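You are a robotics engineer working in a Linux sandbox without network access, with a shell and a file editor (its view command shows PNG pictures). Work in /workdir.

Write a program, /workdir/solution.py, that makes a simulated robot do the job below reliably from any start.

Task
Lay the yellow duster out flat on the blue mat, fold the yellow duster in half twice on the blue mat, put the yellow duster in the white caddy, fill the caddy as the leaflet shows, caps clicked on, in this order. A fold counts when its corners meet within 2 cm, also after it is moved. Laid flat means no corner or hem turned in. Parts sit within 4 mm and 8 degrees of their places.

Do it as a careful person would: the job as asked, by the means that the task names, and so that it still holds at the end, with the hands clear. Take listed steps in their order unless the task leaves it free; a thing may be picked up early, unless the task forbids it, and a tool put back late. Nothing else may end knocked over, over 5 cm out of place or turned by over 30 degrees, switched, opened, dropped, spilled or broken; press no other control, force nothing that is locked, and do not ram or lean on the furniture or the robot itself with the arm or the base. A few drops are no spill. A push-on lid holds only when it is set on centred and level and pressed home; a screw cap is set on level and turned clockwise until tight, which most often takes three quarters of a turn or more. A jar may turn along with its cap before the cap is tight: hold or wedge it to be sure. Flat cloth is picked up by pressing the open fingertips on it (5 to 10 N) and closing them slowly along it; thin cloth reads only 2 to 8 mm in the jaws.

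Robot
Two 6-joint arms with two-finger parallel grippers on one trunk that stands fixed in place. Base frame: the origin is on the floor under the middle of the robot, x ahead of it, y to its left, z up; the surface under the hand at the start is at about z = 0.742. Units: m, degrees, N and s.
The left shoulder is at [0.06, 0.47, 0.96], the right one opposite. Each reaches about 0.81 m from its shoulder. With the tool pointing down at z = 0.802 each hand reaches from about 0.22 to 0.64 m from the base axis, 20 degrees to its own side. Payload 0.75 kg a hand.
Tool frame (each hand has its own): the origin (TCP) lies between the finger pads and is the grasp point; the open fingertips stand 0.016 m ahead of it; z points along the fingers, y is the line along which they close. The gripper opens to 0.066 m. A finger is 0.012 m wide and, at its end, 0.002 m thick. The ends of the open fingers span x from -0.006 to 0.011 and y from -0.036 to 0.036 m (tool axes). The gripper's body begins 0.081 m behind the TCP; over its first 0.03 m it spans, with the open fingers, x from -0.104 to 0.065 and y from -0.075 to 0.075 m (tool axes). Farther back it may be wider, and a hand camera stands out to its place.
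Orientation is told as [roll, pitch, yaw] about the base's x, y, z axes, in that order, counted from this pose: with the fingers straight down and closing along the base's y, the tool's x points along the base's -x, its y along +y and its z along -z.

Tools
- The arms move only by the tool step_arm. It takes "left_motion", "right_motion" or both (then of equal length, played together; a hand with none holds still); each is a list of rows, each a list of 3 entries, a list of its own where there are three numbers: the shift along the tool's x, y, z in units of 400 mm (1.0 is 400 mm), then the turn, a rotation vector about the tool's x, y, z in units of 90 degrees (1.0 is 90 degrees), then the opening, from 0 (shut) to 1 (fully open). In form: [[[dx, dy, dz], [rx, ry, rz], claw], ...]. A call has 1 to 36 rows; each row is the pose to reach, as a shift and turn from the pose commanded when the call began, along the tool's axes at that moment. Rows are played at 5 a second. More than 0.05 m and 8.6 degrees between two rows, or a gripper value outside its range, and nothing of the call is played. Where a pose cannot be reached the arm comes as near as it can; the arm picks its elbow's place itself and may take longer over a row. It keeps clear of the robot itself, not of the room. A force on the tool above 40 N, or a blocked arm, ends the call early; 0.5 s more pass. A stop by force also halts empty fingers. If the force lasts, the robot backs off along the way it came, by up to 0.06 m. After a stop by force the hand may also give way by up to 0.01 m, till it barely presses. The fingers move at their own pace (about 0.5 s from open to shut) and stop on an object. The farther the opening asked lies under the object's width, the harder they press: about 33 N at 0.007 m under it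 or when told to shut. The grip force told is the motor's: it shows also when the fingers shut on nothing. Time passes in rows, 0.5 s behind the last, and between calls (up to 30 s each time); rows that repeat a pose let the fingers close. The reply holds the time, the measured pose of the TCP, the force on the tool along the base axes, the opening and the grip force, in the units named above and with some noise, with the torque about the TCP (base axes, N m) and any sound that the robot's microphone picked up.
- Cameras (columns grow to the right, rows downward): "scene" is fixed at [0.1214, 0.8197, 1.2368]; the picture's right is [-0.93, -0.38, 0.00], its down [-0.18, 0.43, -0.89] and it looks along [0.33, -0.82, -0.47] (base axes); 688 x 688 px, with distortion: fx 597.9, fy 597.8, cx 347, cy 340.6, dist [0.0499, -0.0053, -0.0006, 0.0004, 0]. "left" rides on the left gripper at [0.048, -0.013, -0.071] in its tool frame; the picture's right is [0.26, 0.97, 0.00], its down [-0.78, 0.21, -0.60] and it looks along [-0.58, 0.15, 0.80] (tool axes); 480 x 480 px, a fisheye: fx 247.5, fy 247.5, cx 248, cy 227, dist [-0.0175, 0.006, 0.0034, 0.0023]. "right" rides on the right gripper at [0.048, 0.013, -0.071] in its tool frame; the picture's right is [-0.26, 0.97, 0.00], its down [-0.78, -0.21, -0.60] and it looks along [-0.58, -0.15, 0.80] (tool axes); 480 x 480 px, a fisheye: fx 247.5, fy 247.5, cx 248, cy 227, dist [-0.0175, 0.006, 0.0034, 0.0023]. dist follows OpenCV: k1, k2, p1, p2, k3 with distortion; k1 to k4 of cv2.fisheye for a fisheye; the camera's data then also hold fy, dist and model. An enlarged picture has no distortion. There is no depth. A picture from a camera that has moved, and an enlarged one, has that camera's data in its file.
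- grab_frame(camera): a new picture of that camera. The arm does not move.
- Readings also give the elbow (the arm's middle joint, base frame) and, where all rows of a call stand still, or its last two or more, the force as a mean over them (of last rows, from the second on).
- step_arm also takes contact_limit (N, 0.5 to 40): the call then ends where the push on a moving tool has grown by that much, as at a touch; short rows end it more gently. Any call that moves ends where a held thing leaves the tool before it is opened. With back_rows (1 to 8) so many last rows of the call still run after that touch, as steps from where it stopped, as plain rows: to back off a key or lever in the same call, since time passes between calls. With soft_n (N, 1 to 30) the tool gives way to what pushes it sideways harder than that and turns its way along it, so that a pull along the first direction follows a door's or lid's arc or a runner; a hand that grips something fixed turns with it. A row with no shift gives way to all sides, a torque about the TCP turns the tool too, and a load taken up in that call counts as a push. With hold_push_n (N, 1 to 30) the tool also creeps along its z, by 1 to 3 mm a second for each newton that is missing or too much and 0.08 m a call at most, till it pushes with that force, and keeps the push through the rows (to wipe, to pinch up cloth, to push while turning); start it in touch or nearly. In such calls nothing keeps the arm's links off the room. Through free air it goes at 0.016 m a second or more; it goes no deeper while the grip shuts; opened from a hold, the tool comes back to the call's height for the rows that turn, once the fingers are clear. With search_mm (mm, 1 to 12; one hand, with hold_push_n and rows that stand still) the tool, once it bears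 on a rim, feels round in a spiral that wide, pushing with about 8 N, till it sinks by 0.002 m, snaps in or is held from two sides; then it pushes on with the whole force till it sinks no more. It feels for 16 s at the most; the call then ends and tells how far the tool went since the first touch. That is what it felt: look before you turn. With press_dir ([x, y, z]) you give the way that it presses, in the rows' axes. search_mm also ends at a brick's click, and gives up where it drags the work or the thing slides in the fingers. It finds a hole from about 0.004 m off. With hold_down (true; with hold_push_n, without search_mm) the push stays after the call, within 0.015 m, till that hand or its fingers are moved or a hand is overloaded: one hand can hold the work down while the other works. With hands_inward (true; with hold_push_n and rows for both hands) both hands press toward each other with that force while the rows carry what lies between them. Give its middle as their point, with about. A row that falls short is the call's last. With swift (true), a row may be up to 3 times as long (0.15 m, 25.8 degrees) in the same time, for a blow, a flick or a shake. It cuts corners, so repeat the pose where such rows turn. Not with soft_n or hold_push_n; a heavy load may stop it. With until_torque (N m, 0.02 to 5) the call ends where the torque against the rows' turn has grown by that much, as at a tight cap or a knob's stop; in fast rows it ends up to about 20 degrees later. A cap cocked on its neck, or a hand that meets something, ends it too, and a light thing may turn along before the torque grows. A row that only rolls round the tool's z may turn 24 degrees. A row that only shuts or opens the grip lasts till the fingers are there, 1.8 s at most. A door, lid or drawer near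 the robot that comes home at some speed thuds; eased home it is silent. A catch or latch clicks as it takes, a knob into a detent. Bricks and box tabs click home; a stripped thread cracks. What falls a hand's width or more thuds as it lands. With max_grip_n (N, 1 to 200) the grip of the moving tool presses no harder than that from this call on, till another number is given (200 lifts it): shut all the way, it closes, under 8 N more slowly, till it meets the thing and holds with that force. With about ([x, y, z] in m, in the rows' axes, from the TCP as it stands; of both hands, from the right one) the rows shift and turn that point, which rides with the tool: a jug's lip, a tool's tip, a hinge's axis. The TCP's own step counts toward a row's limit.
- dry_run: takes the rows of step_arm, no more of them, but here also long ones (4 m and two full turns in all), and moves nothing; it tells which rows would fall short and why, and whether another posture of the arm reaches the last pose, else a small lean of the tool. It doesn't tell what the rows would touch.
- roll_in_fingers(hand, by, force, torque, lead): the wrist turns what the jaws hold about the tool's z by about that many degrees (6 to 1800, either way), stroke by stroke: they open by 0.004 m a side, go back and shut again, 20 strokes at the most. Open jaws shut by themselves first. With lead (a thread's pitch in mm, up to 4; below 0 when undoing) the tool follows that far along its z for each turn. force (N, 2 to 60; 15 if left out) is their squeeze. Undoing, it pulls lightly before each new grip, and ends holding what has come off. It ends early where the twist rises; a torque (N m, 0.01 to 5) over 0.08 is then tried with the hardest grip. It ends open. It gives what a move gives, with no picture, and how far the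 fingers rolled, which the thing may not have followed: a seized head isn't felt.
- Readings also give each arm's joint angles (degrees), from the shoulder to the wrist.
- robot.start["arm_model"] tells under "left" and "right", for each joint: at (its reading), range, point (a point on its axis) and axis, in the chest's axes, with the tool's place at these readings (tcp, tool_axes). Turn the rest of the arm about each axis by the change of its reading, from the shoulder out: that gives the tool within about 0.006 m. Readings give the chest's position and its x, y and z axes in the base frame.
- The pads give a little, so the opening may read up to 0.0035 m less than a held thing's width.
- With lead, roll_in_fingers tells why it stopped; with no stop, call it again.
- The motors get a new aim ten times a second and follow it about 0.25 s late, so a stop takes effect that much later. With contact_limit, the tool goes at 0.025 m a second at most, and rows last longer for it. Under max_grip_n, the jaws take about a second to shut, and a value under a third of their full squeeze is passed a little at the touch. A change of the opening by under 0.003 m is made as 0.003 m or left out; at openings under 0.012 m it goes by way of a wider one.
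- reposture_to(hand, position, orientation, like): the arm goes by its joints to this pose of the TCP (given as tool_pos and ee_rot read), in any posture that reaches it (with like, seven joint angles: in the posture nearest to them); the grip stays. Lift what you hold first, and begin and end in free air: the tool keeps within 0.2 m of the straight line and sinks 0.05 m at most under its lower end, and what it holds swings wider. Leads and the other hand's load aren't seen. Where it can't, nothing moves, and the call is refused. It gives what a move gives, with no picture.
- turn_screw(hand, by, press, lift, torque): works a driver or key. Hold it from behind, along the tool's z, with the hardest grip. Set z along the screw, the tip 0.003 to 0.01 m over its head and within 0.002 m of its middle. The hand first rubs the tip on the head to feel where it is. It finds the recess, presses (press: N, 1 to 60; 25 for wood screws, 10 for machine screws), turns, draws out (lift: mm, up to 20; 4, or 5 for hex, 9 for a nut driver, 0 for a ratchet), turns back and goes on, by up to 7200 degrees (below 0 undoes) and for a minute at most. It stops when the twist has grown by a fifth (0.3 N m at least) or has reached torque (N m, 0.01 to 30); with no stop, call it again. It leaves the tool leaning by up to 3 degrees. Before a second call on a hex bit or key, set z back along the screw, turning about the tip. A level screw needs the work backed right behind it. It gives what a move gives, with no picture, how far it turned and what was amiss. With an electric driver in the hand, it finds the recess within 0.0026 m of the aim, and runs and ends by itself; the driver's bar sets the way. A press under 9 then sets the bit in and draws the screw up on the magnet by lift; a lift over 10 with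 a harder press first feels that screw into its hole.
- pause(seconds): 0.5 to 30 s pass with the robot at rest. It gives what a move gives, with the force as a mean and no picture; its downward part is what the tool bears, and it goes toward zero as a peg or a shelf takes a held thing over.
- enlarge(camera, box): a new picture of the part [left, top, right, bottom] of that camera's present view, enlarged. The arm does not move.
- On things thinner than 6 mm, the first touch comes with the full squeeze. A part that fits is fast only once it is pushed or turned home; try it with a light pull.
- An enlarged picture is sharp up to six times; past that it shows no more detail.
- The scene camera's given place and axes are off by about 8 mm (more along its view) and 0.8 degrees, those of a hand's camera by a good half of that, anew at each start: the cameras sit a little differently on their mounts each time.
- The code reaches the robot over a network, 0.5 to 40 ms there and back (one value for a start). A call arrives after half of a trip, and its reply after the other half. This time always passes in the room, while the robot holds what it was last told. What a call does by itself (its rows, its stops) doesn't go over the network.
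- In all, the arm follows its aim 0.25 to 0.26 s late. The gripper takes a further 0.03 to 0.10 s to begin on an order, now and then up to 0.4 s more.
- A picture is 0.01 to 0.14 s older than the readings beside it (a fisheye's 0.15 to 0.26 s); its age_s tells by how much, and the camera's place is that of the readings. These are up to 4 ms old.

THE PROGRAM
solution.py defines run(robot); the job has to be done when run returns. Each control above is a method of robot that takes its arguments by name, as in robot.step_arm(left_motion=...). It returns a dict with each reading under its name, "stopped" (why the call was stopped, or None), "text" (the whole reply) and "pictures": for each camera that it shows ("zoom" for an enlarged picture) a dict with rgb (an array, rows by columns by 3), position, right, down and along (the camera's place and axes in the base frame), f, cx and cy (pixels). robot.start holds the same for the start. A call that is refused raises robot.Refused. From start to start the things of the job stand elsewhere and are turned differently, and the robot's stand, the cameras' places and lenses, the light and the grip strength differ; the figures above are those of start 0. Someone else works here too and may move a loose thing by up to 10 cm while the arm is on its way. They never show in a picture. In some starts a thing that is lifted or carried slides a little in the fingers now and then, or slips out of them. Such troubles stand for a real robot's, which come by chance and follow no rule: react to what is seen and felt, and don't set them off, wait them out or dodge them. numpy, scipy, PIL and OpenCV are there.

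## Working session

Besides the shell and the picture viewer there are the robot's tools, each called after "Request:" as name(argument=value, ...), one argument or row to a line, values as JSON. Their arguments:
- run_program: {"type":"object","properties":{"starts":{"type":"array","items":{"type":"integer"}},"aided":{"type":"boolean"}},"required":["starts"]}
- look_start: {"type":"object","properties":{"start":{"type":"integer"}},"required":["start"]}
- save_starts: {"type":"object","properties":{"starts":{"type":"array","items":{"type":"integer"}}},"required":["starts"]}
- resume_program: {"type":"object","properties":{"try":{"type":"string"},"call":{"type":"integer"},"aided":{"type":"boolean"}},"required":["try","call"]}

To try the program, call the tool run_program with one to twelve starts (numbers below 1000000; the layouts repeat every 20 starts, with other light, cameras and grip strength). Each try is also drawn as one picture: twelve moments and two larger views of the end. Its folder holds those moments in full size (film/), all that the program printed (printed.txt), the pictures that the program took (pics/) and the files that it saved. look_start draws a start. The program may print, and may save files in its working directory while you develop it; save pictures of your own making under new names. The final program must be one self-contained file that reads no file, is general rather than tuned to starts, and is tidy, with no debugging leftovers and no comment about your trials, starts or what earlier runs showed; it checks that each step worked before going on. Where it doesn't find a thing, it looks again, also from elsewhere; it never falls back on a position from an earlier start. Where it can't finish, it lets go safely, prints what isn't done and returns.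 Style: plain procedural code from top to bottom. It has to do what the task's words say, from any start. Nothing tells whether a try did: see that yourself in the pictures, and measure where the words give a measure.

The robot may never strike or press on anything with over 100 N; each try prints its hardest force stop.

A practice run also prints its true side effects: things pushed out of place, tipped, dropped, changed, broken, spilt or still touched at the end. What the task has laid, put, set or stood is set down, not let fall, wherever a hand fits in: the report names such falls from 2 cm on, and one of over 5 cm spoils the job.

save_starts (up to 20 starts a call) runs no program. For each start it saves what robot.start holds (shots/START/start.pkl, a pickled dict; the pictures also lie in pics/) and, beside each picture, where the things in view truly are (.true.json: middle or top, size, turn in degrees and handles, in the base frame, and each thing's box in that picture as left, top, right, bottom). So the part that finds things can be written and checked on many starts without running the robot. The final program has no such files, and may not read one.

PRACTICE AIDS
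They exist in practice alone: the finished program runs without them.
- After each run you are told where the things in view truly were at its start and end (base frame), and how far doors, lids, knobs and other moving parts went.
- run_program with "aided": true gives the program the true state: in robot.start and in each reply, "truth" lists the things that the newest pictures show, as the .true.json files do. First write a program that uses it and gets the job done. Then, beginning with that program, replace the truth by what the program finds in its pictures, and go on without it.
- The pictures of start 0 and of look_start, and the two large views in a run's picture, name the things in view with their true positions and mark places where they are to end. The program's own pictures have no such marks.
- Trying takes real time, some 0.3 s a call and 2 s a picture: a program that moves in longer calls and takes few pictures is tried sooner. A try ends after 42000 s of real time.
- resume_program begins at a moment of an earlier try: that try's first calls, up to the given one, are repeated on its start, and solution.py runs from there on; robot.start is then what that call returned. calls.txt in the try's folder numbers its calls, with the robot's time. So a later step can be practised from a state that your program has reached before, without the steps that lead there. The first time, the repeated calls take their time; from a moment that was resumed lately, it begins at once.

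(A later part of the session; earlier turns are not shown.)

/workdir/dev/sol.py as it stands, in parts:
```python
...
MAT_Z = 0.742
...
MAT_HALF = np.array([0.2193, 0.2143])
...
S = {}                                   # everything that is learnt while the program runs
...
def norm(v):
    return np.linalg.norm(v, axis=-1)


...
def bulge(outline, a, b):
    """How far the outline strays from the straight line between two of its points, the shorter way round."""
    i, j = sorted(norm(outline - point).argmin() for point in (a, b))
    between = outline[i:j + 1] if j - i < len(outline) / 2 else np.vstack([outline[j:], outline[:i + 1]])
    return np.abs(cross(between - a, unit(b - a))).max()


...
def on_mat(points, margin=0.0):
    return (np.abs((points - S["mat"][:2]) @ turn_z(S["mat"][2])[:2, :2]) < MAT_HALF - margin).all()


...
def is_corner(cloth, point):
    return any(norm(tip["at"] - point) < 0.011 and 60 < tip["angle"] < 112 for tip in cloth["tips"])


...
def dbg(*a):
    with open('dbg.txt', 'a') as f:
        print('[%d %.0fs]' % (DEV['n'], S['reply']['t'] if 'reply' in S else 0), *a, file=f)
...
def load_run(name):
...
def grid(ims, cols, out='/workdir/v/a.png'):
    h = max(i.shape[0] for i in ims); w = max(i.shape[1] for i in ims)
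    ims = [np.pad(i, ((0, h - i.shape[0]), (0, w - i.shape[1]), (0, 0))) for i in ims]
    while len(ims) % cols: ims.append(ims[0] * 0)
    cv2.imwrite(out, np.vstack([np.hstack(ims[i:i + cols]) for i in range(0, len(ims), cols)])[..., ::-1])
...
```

```bash
cd /workdir; cat dev/stat19.py; python3 dev/stat19.py '061_*' 2>&1 | cut -c1-260
```

```text
import sys,glob,re,numpy as np
for d in sorted(glob.glob('/workdir/runs/'+sys.argv[1])):
    order=None; line=d.split('start')[-1]
    for l in open(d+'/dbg.txt'):
        t=re.match(r'\[(\d+) (\d+)s\] (.*)',l)
        if not t: continue
        n,s,r=t.groups()
        if r.startswith('ROUND'):
            v=eval(r[r.index('{'):]); line+='\n   r%s %s '%(r.split()[1],','.join('%g'%(x*1000 if abs(x)<.2 else x) if not isinstance(x,str) else x for x in v.values()))
        if r.startswith('ORDER'): order=eval(r[6:])
        if r.startswith("SIZE"): line+=re.search(r"(\[.*?\])",r)[1].replace(' ','')+' '
        if r.startswith('hem'): line+='b'+r.split()[-1]+' '
        if r.startswith('nip') and re.search(r'b\d+ (w\S+ )*$',line): line+='w'+'/'.join('%g'%round(float(x)*1000,1) for x in re.findall(r"\('\w', \d+, -?\d+, ([\d.]+)",r))+' '
        if r.startswith('VERDICT'): line+='-> '+r[8:]+'@'+s
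        if r.startswith('wall'): line+='  '+r
        m=re.match(r'T (\w+) ([\d.]+) (\[[^\]]*\]) (\[\[.*\]\])',r)
        if m and m[1] in('FLAT','FOLD1','ALIGNED','FOLD2','EVEN2','TRAY','NOPUT','END') and order:
            C=np.array(eval(m[4]))
            if m[1]=='FLAT': line+='F@%s %s '%(s,m[2]); continue
            C=C[order]; f=lambda v:'%d,%d'%(v[0],v[1])
            if m[1] in('FOLD1','ALIGNED'): line+='| %s %s %s '%(m[1][0],f(C[0]-C[1]),f(C[3]-C[2]))
            elif m[1]=='END': line+=' END=%d'%max(np.linalg.norm(a-b) for a in C for b in C)
            else: line+='| %s %s %s %s z%d =%d '%(m[1][0]+m[1][-1],f(C[0]-C[1]),f(C[2]-C[1]),f(C[3]-C[1]),np.ptp(C[:,2]),max(np.linalg.norm(a-b) for a in C for b in C))
    print(line)
5560
   r0 27,6,2,5,20,1 F@241 0.98 | F 27,0 27,1 [180,323] | A 1,-5 -5,-5 [162,327] b2 b8 w3.9 w3.9/9.4 | F2 2,-3 -6,8 -1,7 z9 =13 [168,164] | E2 2,-3 -6,7 -2,7 z7 =12 [169,164] | TY 1,-4 -5,8 -8,-2 z8 =13 [170,168] -> True@378
   r1 42,12,2,9,20,1 F@682 0.98 | F 41,5 45,2 [180,327] | A 3,-6 -2,-7 [160,325] b4 b11 b6 w2.7 w3.1/8.2 | F2 6,3 -12,8 -1,9 z6 =18 [174,163] | E2 6,3 -13,8 -1,9 z6 =19 [176,165] -> False@797 END=19  wall 5084
5561
   r0 42,12,2,5,20,1 F@441 0.97 | F 52,13 33,-4 [183,321] | A 15,-5 -25,-27 [172,340] -> False@513
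   r1 42,12,7,9,20,1 F@701 0.99 | F 44,2 35,-5 [180,324] | A 2,-8 -7,-12 [164,327] b0 b8 w3.2 w8.8/3.2 | F2 38,-7 -15,6 -25,-14 z10 =64 [194,160] -> False@800 END=64  wall 5224
5562
   r0 42,12,7,5,20,1 F@257 0.99 | F 47,-7 28,-7 [182,329] | A 4,-6 -3,-8 [163,327] b2 b6 w2.5 w9.8/3.1 | F2 8,1 -7,13 0,12 z6 =19 [170,166] | E2 8,1 -6,15 1,13 z5 =19 [173,166] | TY 6,-2 -4,17 1,2 z7 =21 [169,171] -> False@413 END=444  wall 5025
5563
   r0 27,6,7,5,20,1 F@306 0.99 | F 29,1 31,0 [182,320] | A 0,-4 4,-6 [163,323] b6 w0 w0/8.9 w2.3 | F2 21,0 18,5 32,7 z15 =35 [183,159] -> False@398
   r1 27,6,2,9,20,1 F@637 0.98 | F 27,-3 31,1 [181,324] | A 4,-7 -18,-10 [160,323] b1 b9 w4 w4/9.3 | F2 19,11 22,27 14,27 z8 =34 [172,160] | E2 19,11 22,26 2,25 z2 =34 [170,164] | NT 19,11 22,26 2,23 z1 =34 [170,161] | TY 21,1 25,14 3,6 z10 =30 [172,169] -> Fa
5564
   r0 27,6,2,9,20,1 F@293 0.97 | F 42,13 63,8 [190,329] | A 42,13 63,8 -> False@323
   r1 42,12,2,5,20,1 F@476 0.98 | F 63,-10 29,-12 [191,330] | A 5,-5 -2,-6 [161,327] b4 b13 b5 b9 w3.1 w3.4/8.6 | F2 2,-6 1,2 11,5 z7 =15 [165,165] | E2 2,-6 1,2 11,5 z6 =15 [168,166] | TY 2,-7 1,3 10,1 z8 =13 [163,162] -> True@627 END=13  wall 4305
5566
   r0 42,12,2,9,20,1 F@248 0.99 | F 34,5 29,-2 [178,323] | A 0,-2 -5,-6 [163,326] b0 b5 b8 w0 w0/8.9 w1.8 | F2 7,0 -1,3 10,5 z14 =17 [165,164] | E2 7,0 -3,3 4,5 z11 =12 [168,165] | NT 7,0 -3,3 2,0 z12 =13 [168,164] | NT 7,0 -3,3 2,0 z11 =12 [168,162] | NT 7,0 
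   r1 42,12,7,5,20,1 F@624 0.98 | F 29,-3 30,-2 [179,321] | A 2,-6 0,-7 [164,327] b8 w3.7 w3.7/8.7 | F2 0,-11 -1,4 1,4 z9 =17 [161,166] | E2 0,-11 -1,4 1,5 z8 =17 [163,165] | TY -2,-8 -1,2 1,2 z10 =14 [160,163] -> True@746 END=14  wall 4748
5568
   r0 42,12,7,9,20,1 F@272 0.98 | F 52,-3 28,-5 [178,322] | A 2,-4 0,-5 [162,324] b2 b11 b6 w3.9 w3.9/8.7 | F2 3,-9 1,4 0,2 z7 =14 [161,163] | E2 3,-9 1,4 0,2 z7 =14 [162,164] | TY 1,-9 1,2 0,0 z8 =13 [161,165] -> True@419 END=445  wall 4789
5569  wall 4519
5572
   r0 27,6,2,5,20,1 F@261 0.96 | F 29,0 28,0 [181,321] | A 2,-4 5,-6 [164,321] b7 w2.3 w9.2/2.3 | F2 8,2 -18,3 -10,2 z14 =27 [179,161] | E2 8,2 -18,3 -11,1 z10 =26 [181,162] -> False@343
   r1 42,12,2,9,20,1 F@552 1.0 | F 28,-12 14,-5 [177,324] | A 2,-6 0,-5 [162,323] b7 w2.1 w0/1.8 w11.5 | F2 -55,-3 -1,41 -63,28 z9 =69 [178,173] | E2 -56,-2 -1,41 -62,28 z6 =69 [178,171] -> False@654 END=69  wall 4626
5574
   r0 42,12,2,5,20,1 F@194 0.97 | F 29,-1 29,-4 [180,322] | A 2,-5 0,-8 [163,322] b2 b11 b5 b7 w4 w4/9.4 | F2 25,-33 56,10 102,-3 z5 =102 [167,164] -> False@306
   r1 42,12,7,9,20,1 F@459 1.0 | F 25,-5 29,-2 [177,321] | A 6,-2 1,-8 [164,322] b12 b8 w4.3 w4.3/9.7 | F2 4,-6 -5,3 5,4 z11 =15 [166,160] | E2 4,-6 -5,4 5,5 z8 =14 [166,162] | TY 3,-7 -5,3 -3,-5 z10 =15 [163,170] -> True@582 END=283  wall 5019
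5577
   r0 42,12,7,5,20,1 F@280 0.98 | F 32,1 28,1 [180,319] | A 4,-3 0,-4 [162,323] b4 b8 w3.4 w3.4/8.6 | F2 5,-3 -10,8 -5,7 z7 =18 [171,165] | E2 5,-3 -10,9 -5,7 z6 =19 [171,167] | TY 4,-2 -11,-2 -10,-6 z7 =16 [174,162] -> True@400
   r1 27,6,7,9,20,1 F@721 0.97 | F 64,7 62,-1 [193,322] | A 64,7 62,-1 -> False@750 END=322  wall 5238
5578
   r0 27,6,7,5,20,1 F@707 0.99 | F 29,1 28,-2 [180,322] | A 5,-4 1,-7 [164,325] b11 b8 w2.3 w9.7/2.3 | F2 21,-1 -3,-2 14,5 z6 =24 [166,163] | E2 23,1 -9,-2 4,7 z5 =32 [172,163] | TY 22,-4 -8,1 2,-8 z5 =30 [172,168] -> True@847 END=30  wall 5471
```

```bash
cd /workdir; cat dev/stat33.py; python3 dev/stat33.py '061_*' 2>&1 | cut -c1-260; cat dev/stat35.py
```

```text
import sys,glob,os,re
sys.path.insert(0,'/workdir/dev')
from sol import *
for d in sorted(glob.glob('/workdir/runs/'+sys.argv[1])):
    log,views=load_run(os.path.basename(d)); load_truth(log); byn={l['n']:l for l in log}; vn={v['n']:v for v in views}; s=''; on=False
    for l in open(d+'/dbg.txt'):
        t=re.match(r'\[(\d+) (\d+)s\] (.*)',l)
        if not t: continue
        n,_,r=t.groups(); n=int(n)
        if r.startswith('ORDER'): o=eval(r[6:])
        if r.startswith('ROUND'): v=eval(r[r.index('{'):]); s='%s L%d b%d'%(d[-4:],v.get('lean',42),v.get('bias',0.005)*1000)
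        if r.startswith('hem'):
            v=img(vn[n]); inward=-v['sides'][0]; on=True
            s+=' b%s(%.1f)'%(r.split()[-1],(hem_at(v,v['at'][:2],inward,MAT_Z+0.001)-v['at'][:2])@inward*1000)
        if r.startswith('heel'):
            v=img(vn[n]); s+=' h%s>'%r.split()[1]+'/'.join('%.1f'%((h[:2]-hem_at(v,h[:2],inward,h[2]))@inward*1000) for h in v['heels'])
        if on and r.startswith('nip'): s+=' w'+'/'.join('%g'%round(float(x)*1000,1) for x in re.findall(r"\('\w', \d+, -?\d+, ([\d.]+)",l))
        m=re.match(r'T (\w+) ([\d.]+) (\[[^\]]*\]) (\[\[.*\]\])',r)
        if m and m[1]=='FOLD2' and on:
            C=np.array(eval(m[4]))[o]; f=lambda v:'%d,%d'%tuple(v[:2]); on=False
            print(s+' | F %s %s %s =%d'%(f(C[0]-C[1]),f(C[2]-C[1]),f(C[3]-C[1]),max(np.linalg.norm(a-b) for a in C for b in C)))
5560 L27 b2 b2(-0.5) b8(-0.5) h5.0>5.2/5.2 w3.9 w3.9/9.4 | F 2,-3 -6,8 -1,7 =13
5560 L42 b2 b4(-0.2) b11(-0.5) b6(-0.2) h-4.0>6.2/7.0 h11.7>15.0/15.5 h-6.2>6.2/7.2 w2.7 w3.1/8.2 | F 6,3 -12,8 -1,9 =18
5561 L42 b7 b0(-0.5) b8(-0.5) h-1.7>6.2/7.2 h7.7>11.5/12.5 h3.5>7.5/8.0 w3.2 w8.8/3.2 | F 38,-7 -15,6 -25,-14 =64
5562 L42 b7 b2(-0.5) b6(-0.5) h2.7>7.5/6.7 h5.2>7.0/8.7 w2.5 w9.8/3.1 | F 8,1 -7,13 0,12 =19
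5563 L27 b7 b6(-0.7) h7.7>10.7/10.0 h-6.7>4.0/3.0 h4.0>8.5/8.7 w0 w0/8.9 w2.3 | F 21,0 18,5 32,7 =35
5563 L27 b2 b1(-0.7) b9(-0.2) h4.5>11.7/9.2 w4 w4/9.3 | F 19,11 22,27 14,27 =34
5564 L42 b2 b4(-0.5) b13(-0.5) b5(-0.2) b9(-0.5) h4.2>4.7/4.7 h4.2>9.2/8.7 h4.2>9.0/8.2 w3.1 w3.4/8.6 | F 2,-6 1,2 11,5 =15
5566 L42 b2 b0(-1.0) b5(-0.5) b8(-0.2) h3.0>7.0/8.2 h8.7>8.7/9.7 h1.7>5.2/6.2 w0 w0/8.9 w1.8 | F 7,0 -1,3 10,5 =17
5566 L42 b7 b8(-0.5) h8.0>8.2/8.2 h3.5>4.0/5.0 h6.2>6.2/7.0 w3.7 w3.7/8.7 | F 0,-11 -1,4 1,4 =17
5568 L42 b7 b2(-0.5) b11(-0.5) b6(-0.2) h2.5>7.5/7.2 h5.7>9.0/9.2 w3.9 w3.9/8.7 | F 3,-9 1,4 0,2 =14
5572 L27 b2 b7(-0.7) h3.7>4.0/4.5 w2.3 w9.2/2.3 | F 8,2 -18,3 -10,2 =27
5572 L42 b2 b7(-0.5) h-2.0>7.0/0.2 h5.2>14.7/9.2 w2.1 w0/1.8 w11.5 | F -55,-3 -1,41 -63,28 =69
5574 L42 b2 b2(-0.7) b11(-0.2) b5(-0.7) b7(-0.7) h1.0>5.2/5.7 h3.7>8.5/9.0 w4 w4/9.4 | F 25,-33 56,10 102,-3 =102
5574 L42 b7 b12(-0.5) b8(-0.5) h2.2>7.0/7.7 h4.7>9.5/9.7 w4.3 w4.3/9.7 | F 4,-6 -5,3 5,4 =15
5577 L42 b7 b4(-0.5) b8(-0.2) h5.0>5.2/6.0 w3.4 w3.4/8.6 | F 5,-3 -10,8 -5,7 =18
5578 L27 b7 b11(-0.5) b8(-0.2) h0.5>1.2/0.5 h7.2>8.0/7.5 h2.7>3.5/3.0 w2.3 w9.7/2.3 | F 21,-1 -3,-2 14,5 =24
import sys,glob,os,re
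sys.path.insert(0,'/workdir/dev')
from sol import *
rows=[]
for d in sorted(sum([glob.glob('/workdir/runs/'+p) for p in sys.argv[1:]],[])):
    for f in sorted(glob.glob(d+'/cloth_*.pkl')):
        c=pickle.load(open(f,'rb'))
        if c['tag']!='flat' or 'true' not in c: continue
        K=c['corners']; T=np.array([c['true'][norm(c['true'][:,:2]-k).argmin()] for k in K])
        L=norm(K-np.roll(K,1,0))*1000; TL=norm(T-np.roll(T,1,0))*1000; D=norm(K-np.roll(K,2,0))[:2]*1000; TD=norm(T-np.roll(T,2,0))[:2]*1000
        ang=max(min(c['tips'],key=lambda tip:norm(tip['at']-k))['angle'] for k in K)
        bl=max(bulge(c['outline'],a,b) for a,b in zip(K,np.roll(K,1,0)))*1000
        rows.append((round(TL.min()),round(TD.min()),c['open'],round((T[:,2].max()-MAT_Z)*1000),'|',round(L.min()),round(D.min()),round(c['share'],3),round(ang),round(bl,1),d[-13:-10]+'_'+d[-4:],f[-8:-4]))
print(len(rows)); print('true side, diag, open, z | side diag share angle bulge')
for r in sorted(rows)[:40]: print(*r)
A=np.array([r[:4]+r[5:10] for r in rows],float); print(np.percentile(A,[5,10,20,30,50,70,80,90],axis=0))
```

```bash
cd /workdir; for s in 5578 5569 5562; do echo == $s; grep -E "STEP|VERDICT" runs/061_start$s/dbg.txt | cut -c1-170; done; python3 - <<'E'
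import sys,glob,os
sys.path.insert(0,'/workdir/dev')
from sol import *
log,views=load_run('061_start5578')
for f in sorted(glob.glob('runs/061_start5578/cloth_*.pkl')):
    c=pickle.load(open(f,'rb'))
    if c['share']>0.95:
        K=c['corners']
        print(f[-8:-4],c['tag'],round(c['share'],3),on_mat(K),[round(bulge(c['outline'],a,b)*1000,1) for a,b in zip(K,np.roll(K,1,0))],[round(min(c['tips'],key=lambda t:norm(t['at']-k))['angle']) for k in K], (MAT_HALF-np.abs(K-S['mat'][:2]).max(0)).round(3))
E
```

```text
== 5578
[48 62s] STEP 0 None 0.19 [105.0, 180.0, 161.0, 116.0] [1, 1, 1, 1] (0.19, [85, 142, 67, 69, 96, 145])
[61 86s] STEP 1 kite 0.394 [358.0, 180.0, 295.0, 32.0] [0, 0, 1, 0] (0.38, [268, 280, 113, 148, 41, 379])
[76 115s] STEP 2 laid 0.394 [398.0, 11.0, 369.0, 59.0] [0, 0, 0, 1] (0.36, [206, 226, 232, 276, 44, 394])
[92 142s] STEP 3 laid 0.81 [272.0, 301.0, 245.0, 311.0] [1, 1, 1, 1] (0.78, [227, 301, 214, 302, 358, 388])
[108 170s] STEP 4 spread 0.92 [296.0, 274.0, 315.0, 317.0] [0, 1, 1, 1] (0.9, [314, 308, 282, 314, 434, 427])
[124 205s] STEP 5 spread 0.858 [278.0, 286.0, 293.0, 312.0] [1, 0, 1, 1] (0.84, [279, 289, 311, 309, 417, 421])
[139 232s] STEP 6 laid 0.798 [314.0, 236.0, 259.0, 293.0] [1, 0, 1, 1] (0.76, [270, 290, 186, 313, 383, 368])
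[155 266s] STEP 7 spread 0.957 [293.0, 317.0, 319.0, 297.0] [1, 1, 1, 1] (0.93, [291, 313, 315, 300, 441, 421])
[173 292s] STEP 8 smoothed 0.991 [311.0, 321.0, 318.0, 315.0] [1, 1, 1, 1] (0.97, [308, 314, 317, 313, 445, 441])
[187 314s] STEP 9 smoothed 0.994 [314.0, 321.0, 313.0, 317.0] [1, 1, 1, 1] (0.97, [309, 314, 316, 313, 446, 440])
[205 339s] STEP 10 smoothed 0.994 [312.0, 322.0, 319.0, 315.0] [1, 1, 1, 1] (0.97, [309, 315, 316, 313, 446, 441])
[222 368s] STEP 11 spread 0.877 [280.0, 296.0, 319.0, 300.0] [1, 1, 1, 1] (0.85, [306, 311, 298, 289, 423, 427])
[238 395s] STEP 12 laid 0.813 [313.0, 242.0, 269.0, 249.0] [1, 0, 0, 0] (0.78, [194, 308, 205, 272, 357, 347])
[254 423s] STEP 13 laid 0.844 [287.0, 307.0, 265.0, 287.0] [1, 1, 0, 1] (0.82, [251, 293, 222, 309, 395, 369])
[267 448s] STEP 14 kite 0.321 [327.0, 137.0, 311.0, 29.0] [0, 0, 0, 1] (0.3, [282, 16, 39, 280, 269, 42])
[282 478s] STEP 15 laid 0.337 [388.0, 76.0, 356.0, 16.0] [0, 0, 0, 1] (0.31, [287, 121, 168, 222, 370, 65])
[298 506s] STEP 16 laid 0.335 [366.0, 151.0, 255.0, 89.0] [1, 0, 0, 1] (0.27, [272, 131, 149, 228, 372, 57])
[313 535s] STEP 17 laid 0.262 [389.0, 27.0, 397.0, 21.0] [0, 1, 1, 0] (0.24, [225, 230, 240, 176, 402, 64])
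[328 562s] STEP 18 laid 0.282 [338.0, 120.0, 315.0, 7.0] [1, 0, 1, 1] (0.24, [267, 83, 156, 193, 349, 74])
[343 592s] STEP 19 laid 0.37 [424.0, 21.0, 422.0, 31.0] [1, 0, 0, 0] (0.34, [251, 241, 259, 192, 427, 64])
[359 621s] STEP 20 laid 0.681 [166.0, 308.0, 295.0, 281.0] [1, 1, 1, 0] (0.64, [295, 297, 199, 184, 382, 226])
[375 652s] STEP 21 laid 0.876 [262.0, 311.0, 263.0, 312.0] [1, 1, 0, 1] (0.84, [234, 272, 240, 311, 403, 344])
[391 682s] STEP 22 spread 0.991 [315.0, 296.0, 308.0, 317.0] [1, 1, 1, 1] (0.97, [310, 316, 314, 303, 441, 438])
[409 707s] STEP 23 smoothed 1.016 [319.0, 316.0, 318.0, 321.0] [1, 1, 1, 1] (0.99, [316, 317, 314, 314, 444, 448])
[516 847s] VERDICT True
== 5569
[37 44s] STEP 0 None 0.202 [121.0, 188.0, 150.0, 118.0] [1, 1, 1, 1] (0.21, [121, 167, 79, 123, 139, 200])
[50 68s] STEP 1 kite 0.405 [361.0, 189.0, 293.0, 16.0] [0, 1, 0, 1] (0.39, [244, 270, 122, 116, 72, 359])
[65 97s] STEP 2 laid 0.458 [298.0, 182.0, 399.0, 19.0] [0, 1, 1, 0] (0.43, [263, 298, 198, 250, 57, 397])
[81 126s] STEP 3 laid 0.762 [256.0, 313.0, 255.0, 279.0] [1, 1, 1, 0] (0.73, [272, 209, 312, 197, 347, 363])
[98 155s] STEP 4 spread 0.952 [290.0, 308.0, 316.0, 297.0] [1, 1, 1, 1] (0.94, [318, 302, 302, 314, 434, 441])
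[120 185s] STEP 5 smoothed 0.957 [284.0, 319.0, 311.0, 311.0] [1, 1, 1, 1] (0.94, [309, 282, 315, 313, 420, 441])
[141 214s] STEP 6 smoothed 0.972 [293.0, 317.0, 316.0, 320.0] [1, 1, 1, 1] (0.95, [317, 288, 312, 314, 429, 441])
[159 239s] STEP 7 smoothed 0.961 [293.0, 319.0, 311.0, 314.0] [1, 1, 1, 1] (0.94, [313, 288, 315, 311, 427, 441])
[176 268s] STEP 8 spread 0.92 [299.0, 306.0, 320.0, 286.0] [0, 1, 1, 1] (0.91, [319, 277, 293, 304, 408, 434])
[204 308s] STEP 9 smoothed 0.973 [274.0, 315.0, 316.0, 322.0] [1, 1, 1, 1] (0.95, [319, 277, 300, 315, 413, 441])
[224 335s] STEP 10 smoothed 0.972 [302.0, 318.0, 312.0, 312.0] [0, 1, 1, 1] (0.95, [309, 304, 308, 311, 428, 444])
[240 363s] STEP 11 spread 0.972 [304.0, 308.0, 317.0, 296.0] [1, 1, 1, 1] (0.95, [320, 299, 313, 309, 432, 446])
[260 391s] STEP 12 smoothed 0.983 [310.0, 316.0, 318.0, 295.0] [1, 1, 1, 1] (0.96, [318, 293, 317, 316, 436, 444])
[280 418s] STEP 13 smoothed 0.971 [291.0, 311.0, 309.0, 317.0] [1, 1, 1, 1] (0.95, [313, 290, 315, 312, 427, 443])
[300 445s] STEP 14 smoothed 0.972 [290.0, 317.0, 313.0, 321.0] [1, 1, 1, 1] (0.96, [315, 287, 314, 313, 427, 443])
[316 473s] STEP 15 spread 0.913 [270.0, 296.0, 314.0, 317.0] [0, 1, 1, 1] (0.91, [319, 270, 308, 315, 425, 432])
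[333 506s] STEP 16 spread 0.882 [262.0, 294.0, 291.0, 316.0] [0, 0, 1, 1] (0.87, [318, 271, 286, 299, 424, 405])
[355 542s] STEP 17 spread 0.883 [271.0, 298.0, 302.0, 318.0] [0, 1, 1, 1] (0.88, [318, 270, 304, 299, 419, 424])
[372 571s] STEP 18 spread 0.899 [264.0, 297.0, 310.0, 316.0] [0, 1, 1, 1] (0.88, [317, 269, 304, 313, 424, 426])
[385 596s] STEP 19 kite 0.336 [328.0, 121.0, 300.0, 50.0] [0, 1, 0, 0] (0.31, [86, 222, 243, 81, 303, 58])
[400 624s] STEP 20 laid 0.528 [283.0, 61.0, 384.0, 272.0] [1, 0, 1, 1] (0.49, [286, 240, 258, 209, 404, 78])
[416 647s] STEP 21 laid 0.516 [268.0, 51.0, 392.0, 272.0] [0, 0, 1, 1] (0.48, [290, 246, 267, 206, 406, 84])
[432 674s] STEP 22 laid 0.851 [307.0, 280.0, 273.0, 328.0] [1, 1, 1, 1] (0.83, [277, 310, 309, 252, 402, 407])
[449 703s] STEP 23 spread 0.912 [290.0, 293.0, 314.0, 304.0] [1, 1, 1, 1] (0.89, [315, 301, 296, 301, 432, 426])
== 5562
[37 46s] STEP 0 None 0.19 [140.0, 128.0, 139.0, 108.0] [0, 1, 1, 0] (0.19, [91, 139, 82, 90, 82, 178])
[50 71s] STEP 1 kite 0.376 [359.0, 163.0, 314.0, 9.0] [0, 1, 1, 1] (0.36, [282, 300, 71, 91, 20, 369])
[65 101s] STEP 2 laid 0.467 [366.0, 11.0, 425.0, 100.0] [1, 1, 0, 0] (0.44, [290, 294, 218, 250, 32, 410])
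[87 142s] STEP 3 laid 0.861 [292.0, 316.0, 251.0, 292.0] [1, 1, 1, 1] (0.81, [293, 261, 315, 181, 340, 401])
[106 173s] STEP 4 missed 0.833 [280.0, 301.0, 251.0, 301.0] [1, 0, 1, 0] (0.78, [294, 253, 306, 178, 335, 396])
[122 201s] STEP 5 laid 0.882 [319.0, 276.0, 296.0, 259.0] [1, 1, 0, 1] (0.83, [316, 199, 288, 240, 362, 383])
[139 231s] STEP 6 spread 0.993 [307.0, 302.0, 306.0, 321.0] [1, 1, 1, 1] (0.97, [305, 307, 318, 312, 438, 441])
[157 257s] STEP 7 smoothed 1.013 [322.0, 315.0, 310.0, 316.0] [1, 1, 1, 1] (0.99, [314, 315, 315, 315, 446, 444])
[271 413s] VERDICT False
[271 413s] STEP 0 None 0.283 [172.0, 153.0, 157.0, 163.0] [1, 1, 0, 1] (0.28, [9, 16, 16, 6, 21, 6])
[284 444s] STEP 1 kite 0.19 [172.0, 52.0, 178.0, 85.0] [1, 0, 1, 0] (0.17, [87, 81, 19, 9, 27, 83])
[300 478s] STEP 2 laid 0.253 [93.0, 181.0, 203.0, 147.0] [0, 1, 1, 0] (0.24, [136, 62, 100, 21, 119, 123])
[303 482s] STEP 3 laid 0.256 [92.0, 187.0, 194.0, 147.0] [0, 0, 0, 0] (0.24, [136, 62, 100, 21, 119, 123])
[306 485s] STEP 4 laid 0.257 [95.0, 197.0, 193.0, 145.0] [0, 0, 1, 0] (0.24, [136, 62, 100, 21, 119, 123])
[322 515s] STEP 5 laid 0.527 [166.0, 306.0, 130.0, 291.0] [0, 0, 0, 1] (0.46, [300, 65, 261, 47, 249, 309])
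[341 549s] STEP 6 laid 0.547 [176.0, 282.0, 168.0, 316.0] [0, 0, 1, 1] (0.49, [299, 35, 303, 31, 293, 306])
[363 589s] STEP 7 laid 0.621 [141.0, 247.0, 245.0, 310.0] [0, 0, 0, 1] (0.59, [290, 285, 298, 36, 299, 310])
[384 625s] STEP 8 laid 0.906 [281.0, 312.0, 277.0, 300.0] [1, 1, 1, 0] (0.88, [270, 251, 313, 262, 381, 391])
[403 654s] STEP 9 smoothed 0.934 [294.0, 317.0, 289.0, 324.0] [1, 1, 1, 1] (0.9, [306, 255, 316, 262, 411, 396])
[419 679s] STEP 10 smoothed 0.927 [298.0, 317.0, 283.0, 320.0] [1, 1, 1, 1] (0.91, [303, 254, 315, 266, 414, 393])
[436 714s] STEP 11 spread 1.011 [322.0, 300.0, 305.0, 321.0] [1, 1, 1, 1] (0.98, [307, 305, 307, 312, 444, 427])
0155 smooth 0.957 True [np.float64(4.1), np.float64(7.0), np.float64(6.5), np.float64(21.8)] [98, 100, 97, 91] [0.017 0.032]
0173 smooth 0.991 True [np.float64(8.0), np.float64(3.3), np.float64(5.5), np.float64(18.0)] [92, 98, 95, 82] [0.013 0.034]
0187 smooth 0.994 True [np.float64(8.6), np.float64(4.8), np.float64(5.1), np.float64(14.3)] [90, 93, 92, 89] [0.014 0.035]
0205 toward 0.994 True [np.float64(8.1), np.float64(4.4), np.float64(5.2), np.float64(18.4)] [90, 97, 101, 84] [0.014 0.035]
0391 smooth 0.991 True [np.float64(4.7), np.float64(3.0), np.float64(3.2), np.float64(4.7)] [94, 97, 96, 88] [0.018 0.047]
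0409 flat 1.016 True [np.float64(4.5), np.float64(5.7), np.float64(5.2), np.float64(6.2)] [92, 77, 103, 88] [0.015 0.044]
```

```bash
cd /workdir; cat > dev/stat36.py <<'E'
import sys,glob,re,numpy as np,collections
seqs=[]
for d in sorted(sum([glob.glob('/workdir/runs/'+p) for p in sys.argv[1:]],[])):
    try: L=open(d+'/dbg.txt').read().split('\n')
    except: continue
    cur=[]
    for l in L:
        t=re.match(r'\[(\d+) (\d+)s\] (.*)',l)
        if not t: continue
        n,s,r=t.groups()
        if r.startswith('STEP'):
            p=r.split()
            if p[1]=='0' and cur: seqs.append((d[-13:],cur,False)); cur=[]
            cur.append((int(s),p[2],float(p[3])))
        if r.startswith('T FLAT') and cur: seqs.append((d[-13:],cur,True)); cur=[]
    if cur: seqs.append((d[-13:],cur,False))
print(len(seqs),'ok',sum(s[2] for s in seqs))
T=[c[-1][0]-c[0][0] for _,c,ok in seqs if ok]; print('time',np.percentile(T,[10,25,50,75,90,95]), np.sum([c[-1][0]-c[0][0] for _,c,ok in seqs])/len(T))
for name,c,ok in seqs:
    print(name[:3],name[-4:],'OK' if ok else '--',c[-1][0]-c[0][0],' '.join('%s%d'%({'None':'','kite':'K','laid':'a','spread':'t','smoothed':'s','missed':'m'}[a],min(99,x*100)) for _,a,x in c))
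E
python3 dev/stat36.py '05[5-9]_*' '06*_*' | cut -c1-200
```

```text
23 ok 19
time [153.  193.  217.  252.5 336.4 422.7] 322.57894736842104
061 5560 OK 198 25 K31 a47 a90 s91 s91 t99 s99
061 5560 OK 304 27 K27 a82 t93 s94 s96 s95 t93 a84 t99 s99
061 5561 OK 398 19 K39 a89 m89 a89 t95 s99 s99 t98 t86 a98 t99 t92 s97 s99 s99
061 5561 OK 188 55 a59 a57 a97 s99 s99 s99
061 5562 OK 211 19 K37 a46 a86 m83 a88 t99 s99
061 5562 -- 301 28 K19 a25 a25 a25 a52 a54 a62 a90 s93 s92 t99
061 5563 OK 256 20 K33 a58 a71 a91 t89 t89 a84 t97 s99
061 5563 OK 239 28 K25 a46 a43 a82 a87 t99 s99 s99
061 5564 OK 249 18 K51 a60 a71 a75 a80 a97 s99 s99
061 5564 OK 153 58 a45 a81 a85 t99 s99
061 5566 OK 203 19 K43 a52 a84 t95 s99 s99 s99
061 5566 OK 185 27 K28 K42 a53 a86 t99 s99
061 5568 OK 224 19 K29 a49 a73 a81 t84 a79 t97 s99
061 5568 -- 299 26 K36 a40 a74 a89 m86 a79 t91 s98 s98 s99
061 5569 -- 659 20 K40 a45 a76 t95 s95 s97 s96 t92 s97 s97 t97 s98 s97 s97 t91 t88 t88 t89 K33 a52 a51 a85 t91
061 5572 OK 217 26 K44 a49 a66 a78 a89 t95 s98
061 5572 OK 209 28 K41 a65 a65 a81 a85 t97 s99
061 5574 OK 149 20 K39 a63 a81 t97 s98
061 5574 OK 153 26 K38 a49 a76 t97 s99
061 5574 -- 142 27 K28 a34 a44 a42 a42
061 5577 OK 226 19 K34 a40 a52 a75 m74 a87 t96 s99
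061 5577 OK 321 27 K31 a33 a35 a34 a33 a34 a33 K34 a50 a96 s99
061 5578 OK 645 19 K39 a39 a81 t92 t85 a79 t95 s99 s99 s99 t87 a81 a84 K32 a33 a33 a26 a28 a37 a68 a87 t99 s99
```

```bash
cd /workdir; python3 dev/stat36.py '04[0-9]_*' '05[0-4]_*' | cut -c1-170; du -sh runs; df -h /workdir | tail -1
```

```text
120 ok 94
time [137.   141.25 172.   214.75 304.4  377.85] 269.2659574468085
040 4320 -- 342 25 K38 a37 a45 a44 a71 a68 a40 a77 a88 t93 s97
040 4341 OK 175 19 K41 a49 a48 a74 a93 t97 s98
040 4362 -- 320 19 K38 a47 a48 a89 t90 a83 t83 a81 t90 a79 K39
040 4383 OK 156 20 K41 K51 a95 s97 t95 s97
040 4404 -- 335 18 K25 a48 K37 a48 a76 a85 t92 a74 a87 t85 a70
040 4425 -- 304 21 K38 a47 a91 s91 t94 a91 t88 a75 a78 K45 a47
040 4446 OK 137 19 K38 a56 a84 t96 s99
040 4468 -- 325 20 K42 a38 a70 a77 a86 a84 a72 a94 t92 a80 t90
040 4489 -- 285 20 K31 a62 a87 t92 a37 a36 a36 a37 a37 K34 a35
040 4512 -- 315 26 K36 a61 a75 a86 t92 a80 t90 a87 t91 a89 K45
040 4534 -- 319 21 K38 a53 a43 a57 a54 a55 a55 a85 t92 a83 a88
040 4557 OK 296 13 K34 a43 a57 a64 a83 t96 s98 t88 a85 t97 s99
041 4560 OK 131 26 K51 a52 a87 t98 s99
041 4560 OK 374 27 K22 a23 a32 a38 a42 a52 a54 a49 a48 a80 t95 s99
041 4581 OK 236 19 K38 a47 a78 t94 t83 a87 t98 s99
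041 4581 OK 308 27 28 K32 a37 a41 a43 a42 a43 a43 K36 a51 a80 t95 s98
041 4602 OK 148 18 K35 a62 a89 t98 s99
041 4602 OK 195 27 K39 a34 a34 a34 a57 a81 a95 s99
041 4623 OK 193 20 K34 a55 a48 a72 a88 t99 s99
041 4623 -- 338 31 K22 K21 K22 K22 K36 a61 a72 a84 m82 a73 a85 a78 a53 a82 K42
041 4644 OK 150 18 K33 a68 a87 t97 s99
041 4644 OK 206 26 K43 a55 a75 a81 a76 t99 s99
041 4665 OK 139 22 K43 a48 a86 t98 s99
041 4665 OK 199 27 27 K24 a31 a54 a85 t99 s99
041 4686 OK 228 19 K37 a58 a83 a77 a65 a93 t99 s99
041 4686 OK 183 27 27 K34 a42 a50 a81 t98 s98
041 4708 OK 135 20 K38 a55 a80 t99 s99
041 4708 OK 237 27 27 K20 K21 K20 K21 K28 a57 a56 a80 t96 s99
041 4729 OK 455 20 K30 a70 a75 a37 a42 K32 a34 a31 a42 a36 a65 a85 t97 s99 s99
041 4752 OK 147 25 K33 a61 a84 t97 s99
041 4752 OK 189 27 28 K26 a22 a74 a87 t98 s99
041 4774 OK 226 20 K42 a62 a80 m44 a71 a77 t93 s98
041 4774 OK 290 26 K38 a37 a62 a83 t96 s99 s99 s99 t93 s98
041 4797 OK 146 19 K44 a56 a86 t98 s99
041 4797 OK 187 27 28 K18 K18 K18 K18 K37 a54 a86 t98 s99
042 4800 OK 202 26 K33 a38 a28 a49 a84 t95 s99
042 4821 OK 158 19 K42 a54 a81 m81 a99 s99 s99
042 4842 OK 171 18 K38 a59 a60 a87 t97 s99
042 4863 OK 167 19 K34 a56 a85 t99 s99 s99
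042 4884 OK 141 18 K42 a69 a85 t99 s99
042 4905 OK 144 21 K39 a57 a78 t96 s99
042 4926 OK 140 19 K45 a60 a86 t97 s99
042 4947 OK 137 25 K32 a54 a84 t97 s99
042 4968 OK 140 20 K38 a50 a84 t97 s99
042 4989 OK 138 20 K40 a50 a89 t96 s99
042 5010 OK 177 19 K41 a37 a67 a82 t99 s99
042 5031 OK 139 19 K34 a61 a82 t97 s99
043 5052 OK 177 25 K34 a61 a74 a87 t97 s99
043 5073 OK 138 18 K50 a42 a76 t97 s99
043 5094 OK 142 21 K38 a52 a78 t99 s99
043 5115 OK 268 21 K45 a47 a70 a71 a43 a72 a82 t98 s99
043 5136 -- 264 22 K37 a44 a67 a67 a62 a69 a66 a76 a87
043 5157 OK 215 19 K35 a33 a31 a30 a81 t99 s99
043 5179 OK 146 27 K39 a58 a90 s99 s99
043 5182 OK 149 18 K37 a49 a84 t96 s98
043 5205 -- 281 21 K31 a43 a38 a62 a71 a71 a61 a72 a72
043 5232 OK 211 25 K37 a53 a87 m89 a90 t94 s97 s99
043 5241 OK 144 20 K35 a60 a89 t99 s99
043 5263 -- 268 20 K34 K34 a83 t95 s99 t91 s98 s99 t95
044 5281 OK 502 19 K43 a60 a82 t95 t88 t98 s99 t93 t88 t91 s95 t99 K45 a49 a77 t96 s99
044 5281 -- 138 29 K35 a44 a66 a74 a93
044 5303 OK 315 20 K48 a55 a44 a45 a81 a95 s99 s99 s99 t97 s99
044 5303 OK 166 26 K43 a41 a51 a97 s99 s99
044 5303 -- 24 27 K40
044 5338 OK 197 19 K39 a47 a88 t86 t90 s97
044 5338 OK 189 27 K25 a55 a75 a83 t95 s99
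044 5338 -- 152 27 K29 a48 a74 t91 s93
044 5342 OK 238 19 K39 a41 a73 t87 a84 t90 t93 s99
044 5342 OK 214 28 K26 a53 a52 a47 a83 t98 s99
044 5368 OK 139 20 K39 a44 a78 t99 s99
044 5380 OK 198 25 K38 a44 a33 a38 a82 t97 s99
044 5380 OK 253 31 K34 a32 a50 a58 a78 t96 s99 s99 s99
044 5380 -- 84 28 K33 a36 a36
044 5404 OK 161 18 K45 a54 a77 t99 s99 s99
044 5404 OK 224 26 K26 a68 a90 s93 s93 t96 s97
044 5404 -- 174 57 a56 a93 t81 a86 m79
044 5426 OK 135 19 K38 a51 a73 t97 s99
044 5426 OK 191 27 K35 a74 t91 t92 s97 s98
044 5426 -- 52 27 K42 a40
044 5452 OK 169 25 K33 a58 a59 a87 t97 s99
044 5452 OK 202 26 K43 a66 a21 a67 a87 t99 s99
044 5452 -- 184 27 K27 a56 a70 a73 a77 a97
044 5474 OK 141 20 K34 a47 a77 a96 s99
044 5497 OK 166 19 K47 a66 a62 a83 t99 s99
044 5497 OK 385 27 K29 a88 t98 s99 s99 s99 t97 s99 s99 s99 t99 s99 s99 s99
044 5497 -- 0 24
044 5509 OK 138 20 K40 a45 a87 t98 s98
044 5509 OK 177 27 K33 a40 a60 a78 t99 s99
044 5509 -- 217 26 K27 a48 a72 a85 a91 s99 s99
045 5520 OK 134 25 K32 a48 a86 t97 s99
045 5520 OK 157 27 K28 a92 s93 s99 t97 s99
045 5520 OK 197 27 K28 a42 a47 a51 a80 t96 s99
045 5521 OK 131 19 K42 a83 a89 t99 s99
045 5521 OK 128 49 a60 a88 t98 s99
045 5521 -- 309 27 K29 a28 K32 a39 a62 a82 t99 s99 s99 s99 t94
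045 5522 OK 153 18 K35 a59 a79 t97 s99
045 5522 OK 109 27 K37 a70 a99 s99
045 5522 OK 148 27 K37 a40 a38 a99 s99
045 5523 OK 166 20 K38 a57 a85 t98 s99 s99
045 5523 OK 243 28 K31 K31 K30 K30 K27 a32 a31 a32 a32 K33 a52 a85 t99 s99
045 5523 -- 264 27 K29 K29 K29 a36 a68 a78 a94 s99 s99 s99 t99
045 5524 OK 525 18 K39 a50 a37 a51 a64 a69 a78 a45 a59 a57 a58 K32 a48 a87 t95 s99 s99
045 5524 OK 137 59 a54 a89 t97 s99
045 5526 OK 139 19 K36 a56 a89 t97 s99
045 5526 -- 613 28 K39 a45 a77 a72 a71 a97 s99 s99 s99 t99 s99 s99 s99 t96 s99 s99 s99 t98 s99 s99 s99
045 5528 OK 326 19 K40 a36 a76 a71 a51 a86 a76 a75 a77 t98 s99
045 5528 -- 413 29 K24 a41 a34 a51 a67 a82 a37 K28 a30 a74 t94 s96 s98
045 5529 OK 111 20 K40 a64 a94 s99
045 5529 OK 142 27 K34 a50 a85 t97 s99
045 5529 OK 187 28 K45 a40 a67 a67 a88 t97 s99
045 5532 OK 177 25 K45 a48 a78 a85 t99 s99
045 5532 OK 61 59 a99 s99
045 5532 OK 329 27 K36 a33 a38 a59 a77 t95 s98 s98 s97 t98 s99
045 5537 OK 140 19 K35 a49 a89 t97 s99
045 5537 OK 173 25 K31 a47 a62 a84 t99 s99
045 5537 OK 222 27 K33 a51 a45 a60 a87 t98 s99
045 5538 OK 144 19 K37 a65 a87 t98 s99
045 5538 OK 423 30 K40 a57 a81 t92 s97 s97 s97 t92 s95 s97 t93 s96 t95 s99
045 5550 OK 255 19 K40 a63 a92 m88 a71 a74 a87 t95 s99
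045 5550 -- 524 31 K37 a37 a25 a28 a29 a34 a38 K43 a47 a64 a74 a74 a63 a84 t95 s99 s99 s99
6.7G	runs
/dev/vda        252G  8.5G   73G  11% /
```

```bash
cd /workdir; cat > dev/stat37.py <<'E'
import sys,glob,os
sys.path.insert(0,'/workdir/dev')
from sol import *
ims=[]
for name in sys.argv[1:]:
    log,views=load_run(name)
    for f in sorted(glob.glob('runs/%s/cloth_*.pkl'%name)):
        c=pickle.load(open(f,'rb'))
        if c['share']>0.985 and c['tag'] in('smooth','toward','flat','pair'):
            K=c['corners']; T=np.array([c['true'][norm(c['true'][:,:2]-k).argmin()] for k in K]) if 'true' in c else None
            print(name[-4:],f[-8:-4],c['tag'],round(c['share'],3),c.get('open'),int(on_mat(K)),'L',(norm(K-np.roll(K,1,0))*1000).round().astype(int),'b',[round(float(bulge(c['outline'],a,b))*1000) for a,b in zip(K,np.roll(K,1,0))],[int(is_corner(c,k)) for k in K], '' if T is None else (norm(T-np.roll(T,1,0))*1000).round().astype(int), '' if T is None else ((T[:,2]-MAT_Z)*1000).round().astype(int))
            ims.append(cv2.imread(f.replace('cloth_','snap_').replace('.pkl','.png'))[...,::-1])
grid(ims[:30],6)
E
python3 dev/stat37.py 044_start5497 045_start5526 045_start5521 045_start5523
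```

```text
5497 0113 smooth 0.994 0.98 1 L [311 303 309 319] b [6, 3, 3, 6] [1, 1, 1, 1] [313 309 310 315] [ 6 12  1  1]
5497 0131 flat 1.002 0.98 1 L [313 313 313 313] b [4, 4, 3, 5] [1, 1, 1, 1] [316 313 314 312] [ 3 10  1  1]
5497 0239 smooth 0.988 0.96 1 L [292 306 310 308] b [5, 6, 5, 11] [1, 1, 0, 1] [298 309 308 299] [ 1  3  7 16]
5497 0259 smooth 1.031 1.0 1 L [323 318 317 312] b [9, 3, 2, 4] [1, 1, 1, 0] [317 317 317 315] [6 3 2 1]
5497 0275 smooth 1.028 1.0 1 L [321 321 318 315] b [6, 4, 4, 5] [1, 1, 1, 0] [316 317 317 315] [6 3 2 1]
5497 0288 toward 1.033 1.0 1 L [317 320 319 318] b [5, 4, 5, 6] [1, 1, 1, 0] [316 317 317 315] [6 3 2 1]
5497 0324 smooth 1.006 0.98 1 L [320 309 315 316] b [5, 17, 4, 5] [1, 1, 1, 0] [313 306 315 316] [4 1 2 1]
5497 0341 smooth 1.013 0.98 1 L [306 319 313 321] b [16, 4, 4, 7] [1, 1, 0, 1] [304 317 316 314] [2 1 1 4]
5497 0360 toward 1.016 0.98 1 L [312 317 319 321] b [14, 3, 6, 5] [1, 1, 0, 1] [307 317 316 314] [2 1 1 2]
5497 0375 smooth 1.0 0.98 1 L [300 314 314 315] b [5, 4, 5, 9] [1, 1, 0, 1] [304 314 316 314] [1 1 1 1]
5497 0393 smooth 1.01 1.0 1 L [315 319 314 314] b [5, 3, 6, 7] [1, 1, 0, 1] [314 315 316 313] [1 1 1 1]
5497 0411 smooth 1.009 1.0 1 L [313 316 314 314] b [6, 4, 6, 5] [1, 1, 0, 1] [314 315 316 314] [1 1 1 1]
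5497 0428 flat 1.013 1.0 1 L [315 315 317 319] b [6, 5, 5, 5] [1, 1, 1, 1] [314 315 315 315] [1 1 1 1]
5526 0115 flat 0.992 0.97 1 L [305 306 316 317] b [3, 2, 3, 5] [1, 1, 1, 1] [315 307 318 314] [11  1  4  5]
5526 0319 smooth 1.012 0.98 1 L [315 316 307 321] b [6, 5, 11, 9] [1, 1, 0, 1] [313 314 304 310] [9 4 2 4]
5526 0341 smooth 1.019 0.98 1 L [315 315 308 323] b [5, 4, 9, 9] [1, 1, 0, 1] [314 315 305 310] [10  5  3  4]
5526 0364 toward 1.019 0.98 1 L [314 314 311 321] b [5, 4, 8, 6] [1, 1, 0, 1] [314 314 307 309] [10  5  2  3]
5526 0381 smooth 0.99 0.98 1 L [298 310 319 304] b [3, 4, 7, 4] [1, 1, 0, 1] [308 312 308 304] [ 1  4  3 12]
5526 0399 smooth 1.007 0.99 1 L [311 317 311 315] b [5, 3, 6, 6] [1, 1, 0, 1] [314 316 306 307] [ 1  5  2 10]
5526 0418 smooth 1.017 1.0 1 L [315 316 316 315] b [3, 4, 6, 5] [1, 1, 0, 1] [315 316 308 308] [ 1  5  2 10]
5526 0435 toward 1.014 1.0 1 L [315 317 320 313] b [4, 4, 7, 5] [1, 1, 0, 1] [316 316 308 308] [1 5 2 7]
5526 0471 smooth 1.003 0.98 1 L [308 313 314 317] b [7, 2, 7, 7] [1, 1, 0, 1] [313 314 307 308] [1 5 2 8]
5526 0490 smooth 1.014 0.99 1 L [315 312 316 316] b [6, 4, 3, 5] [1, 1, 1, 0] [309 316 317 308] [5 1 4 2]
5526 0506 toward 1.014 0.98 1 L [316 313 315 320] b [5, 4, 4, 6] [1, 1, 1, 0] [309 316 316 307] [5 1 4 1]
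5526 0540 smooth 0.993 0.98 1 L [311 304 316 313] b [7, 3, 3, 6] [1, 1, 1, 0] [311 307 317 308] [11  1  4  5]
5526 0559 smooth 1.008 0.99 1 L [309 314 316 315] b [4, 3, 5, 6] [1, 1, 0, 1] [310 317 309 311] [ 1  5  5 10]
5521 0107 smooth 1.003 0.97 1 L [315 300 308 321] b [6, 3, 6, 5] [1, 1, 1, 1] [314 304 301 318] [ 2 14 19  3]
5521 0123 flat 1.017 0.98 1 L [311 318 320 315] b [5, 4, 5, 5] [1, 1, 1, 1] [314 303 318 315] [ 9 19  1  3]
5521 0333 flat 1.001 0.97 1 L [302 307 317 316] b [3, 4, 4, 4] [1, 1, 1, 1] [307 303 316 316] [13 18  1 10]
5521 0554 smooth 0.994 0.98 1 L [296 304 311 297] b [9, 11, 14, 3] [0, 1, 1, 1] [299 302 310 309] [10  1  1 10]
5521 0572 smooth 1.015 0.99 1 L [307 310 316 312] b [4, 6, 8, 4] [0, 1, 1, 1] [308 304 313 316] [3 1 1 4]
5521 0585 smooth 1.019 0.99 1 L [310 311 309 314] b [4, 6, 4, 10] [1, 0, 1, 1] [314 310 305 311] [4 1 1 1]
5521 0600 toward 1.019 0.99 1 L [312 311 311 312] b [4, 5, 9, 3] [0, 1, 1, 1] [311 305 311 316] [1 1 1 4]
5523 0117 smooth 1.01 0.98 1 L [313 313 312 311] b [5, 3, 3, 5] [1, 1, 1, 0] [306 314 316 311] [ 6  3  1 13]
5523 0136 flat 1.012 1.0 1 L [307 313 313 307] b [8, 3, 4, 8] [1, 1, 1, 1] [300 315 316 311] [ 6  2  1 13]
5523 0334 smooth 0.999 0.97 1 L [311 311 319 312] b [5, 4, 6, 9] [1, 1, 1, 1] [306 310 313 305] [ 1  5 13 15]
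5523 0352 flat 1.009 0.99 1 L [314 312 315 319] b [2, 2, 6, 5] [1, 1, 1, 1] [315 315 312 309] [ 3  5 12  6]
5523 0546 smooth 0.992 0.97 1 L [316 317 311 303] b [16, 4, 13, 18] [1, 1, 1, 0] [299 315 312 289] [1 5 4 1]
5523 0562 smooth 0.998 0.97 1 L [317 317 312 306] b [15, 5, 13, 11] [1, 1, 1, 0] [300 315 311 294] [1 4 2 1]
5523 0578 toward 1.004 0.98 1 L [305 317 313 317] b [7, 5, 11, 12] [1, 1, 1, 0] [300 316 311 296] [1 5 1 1]
```

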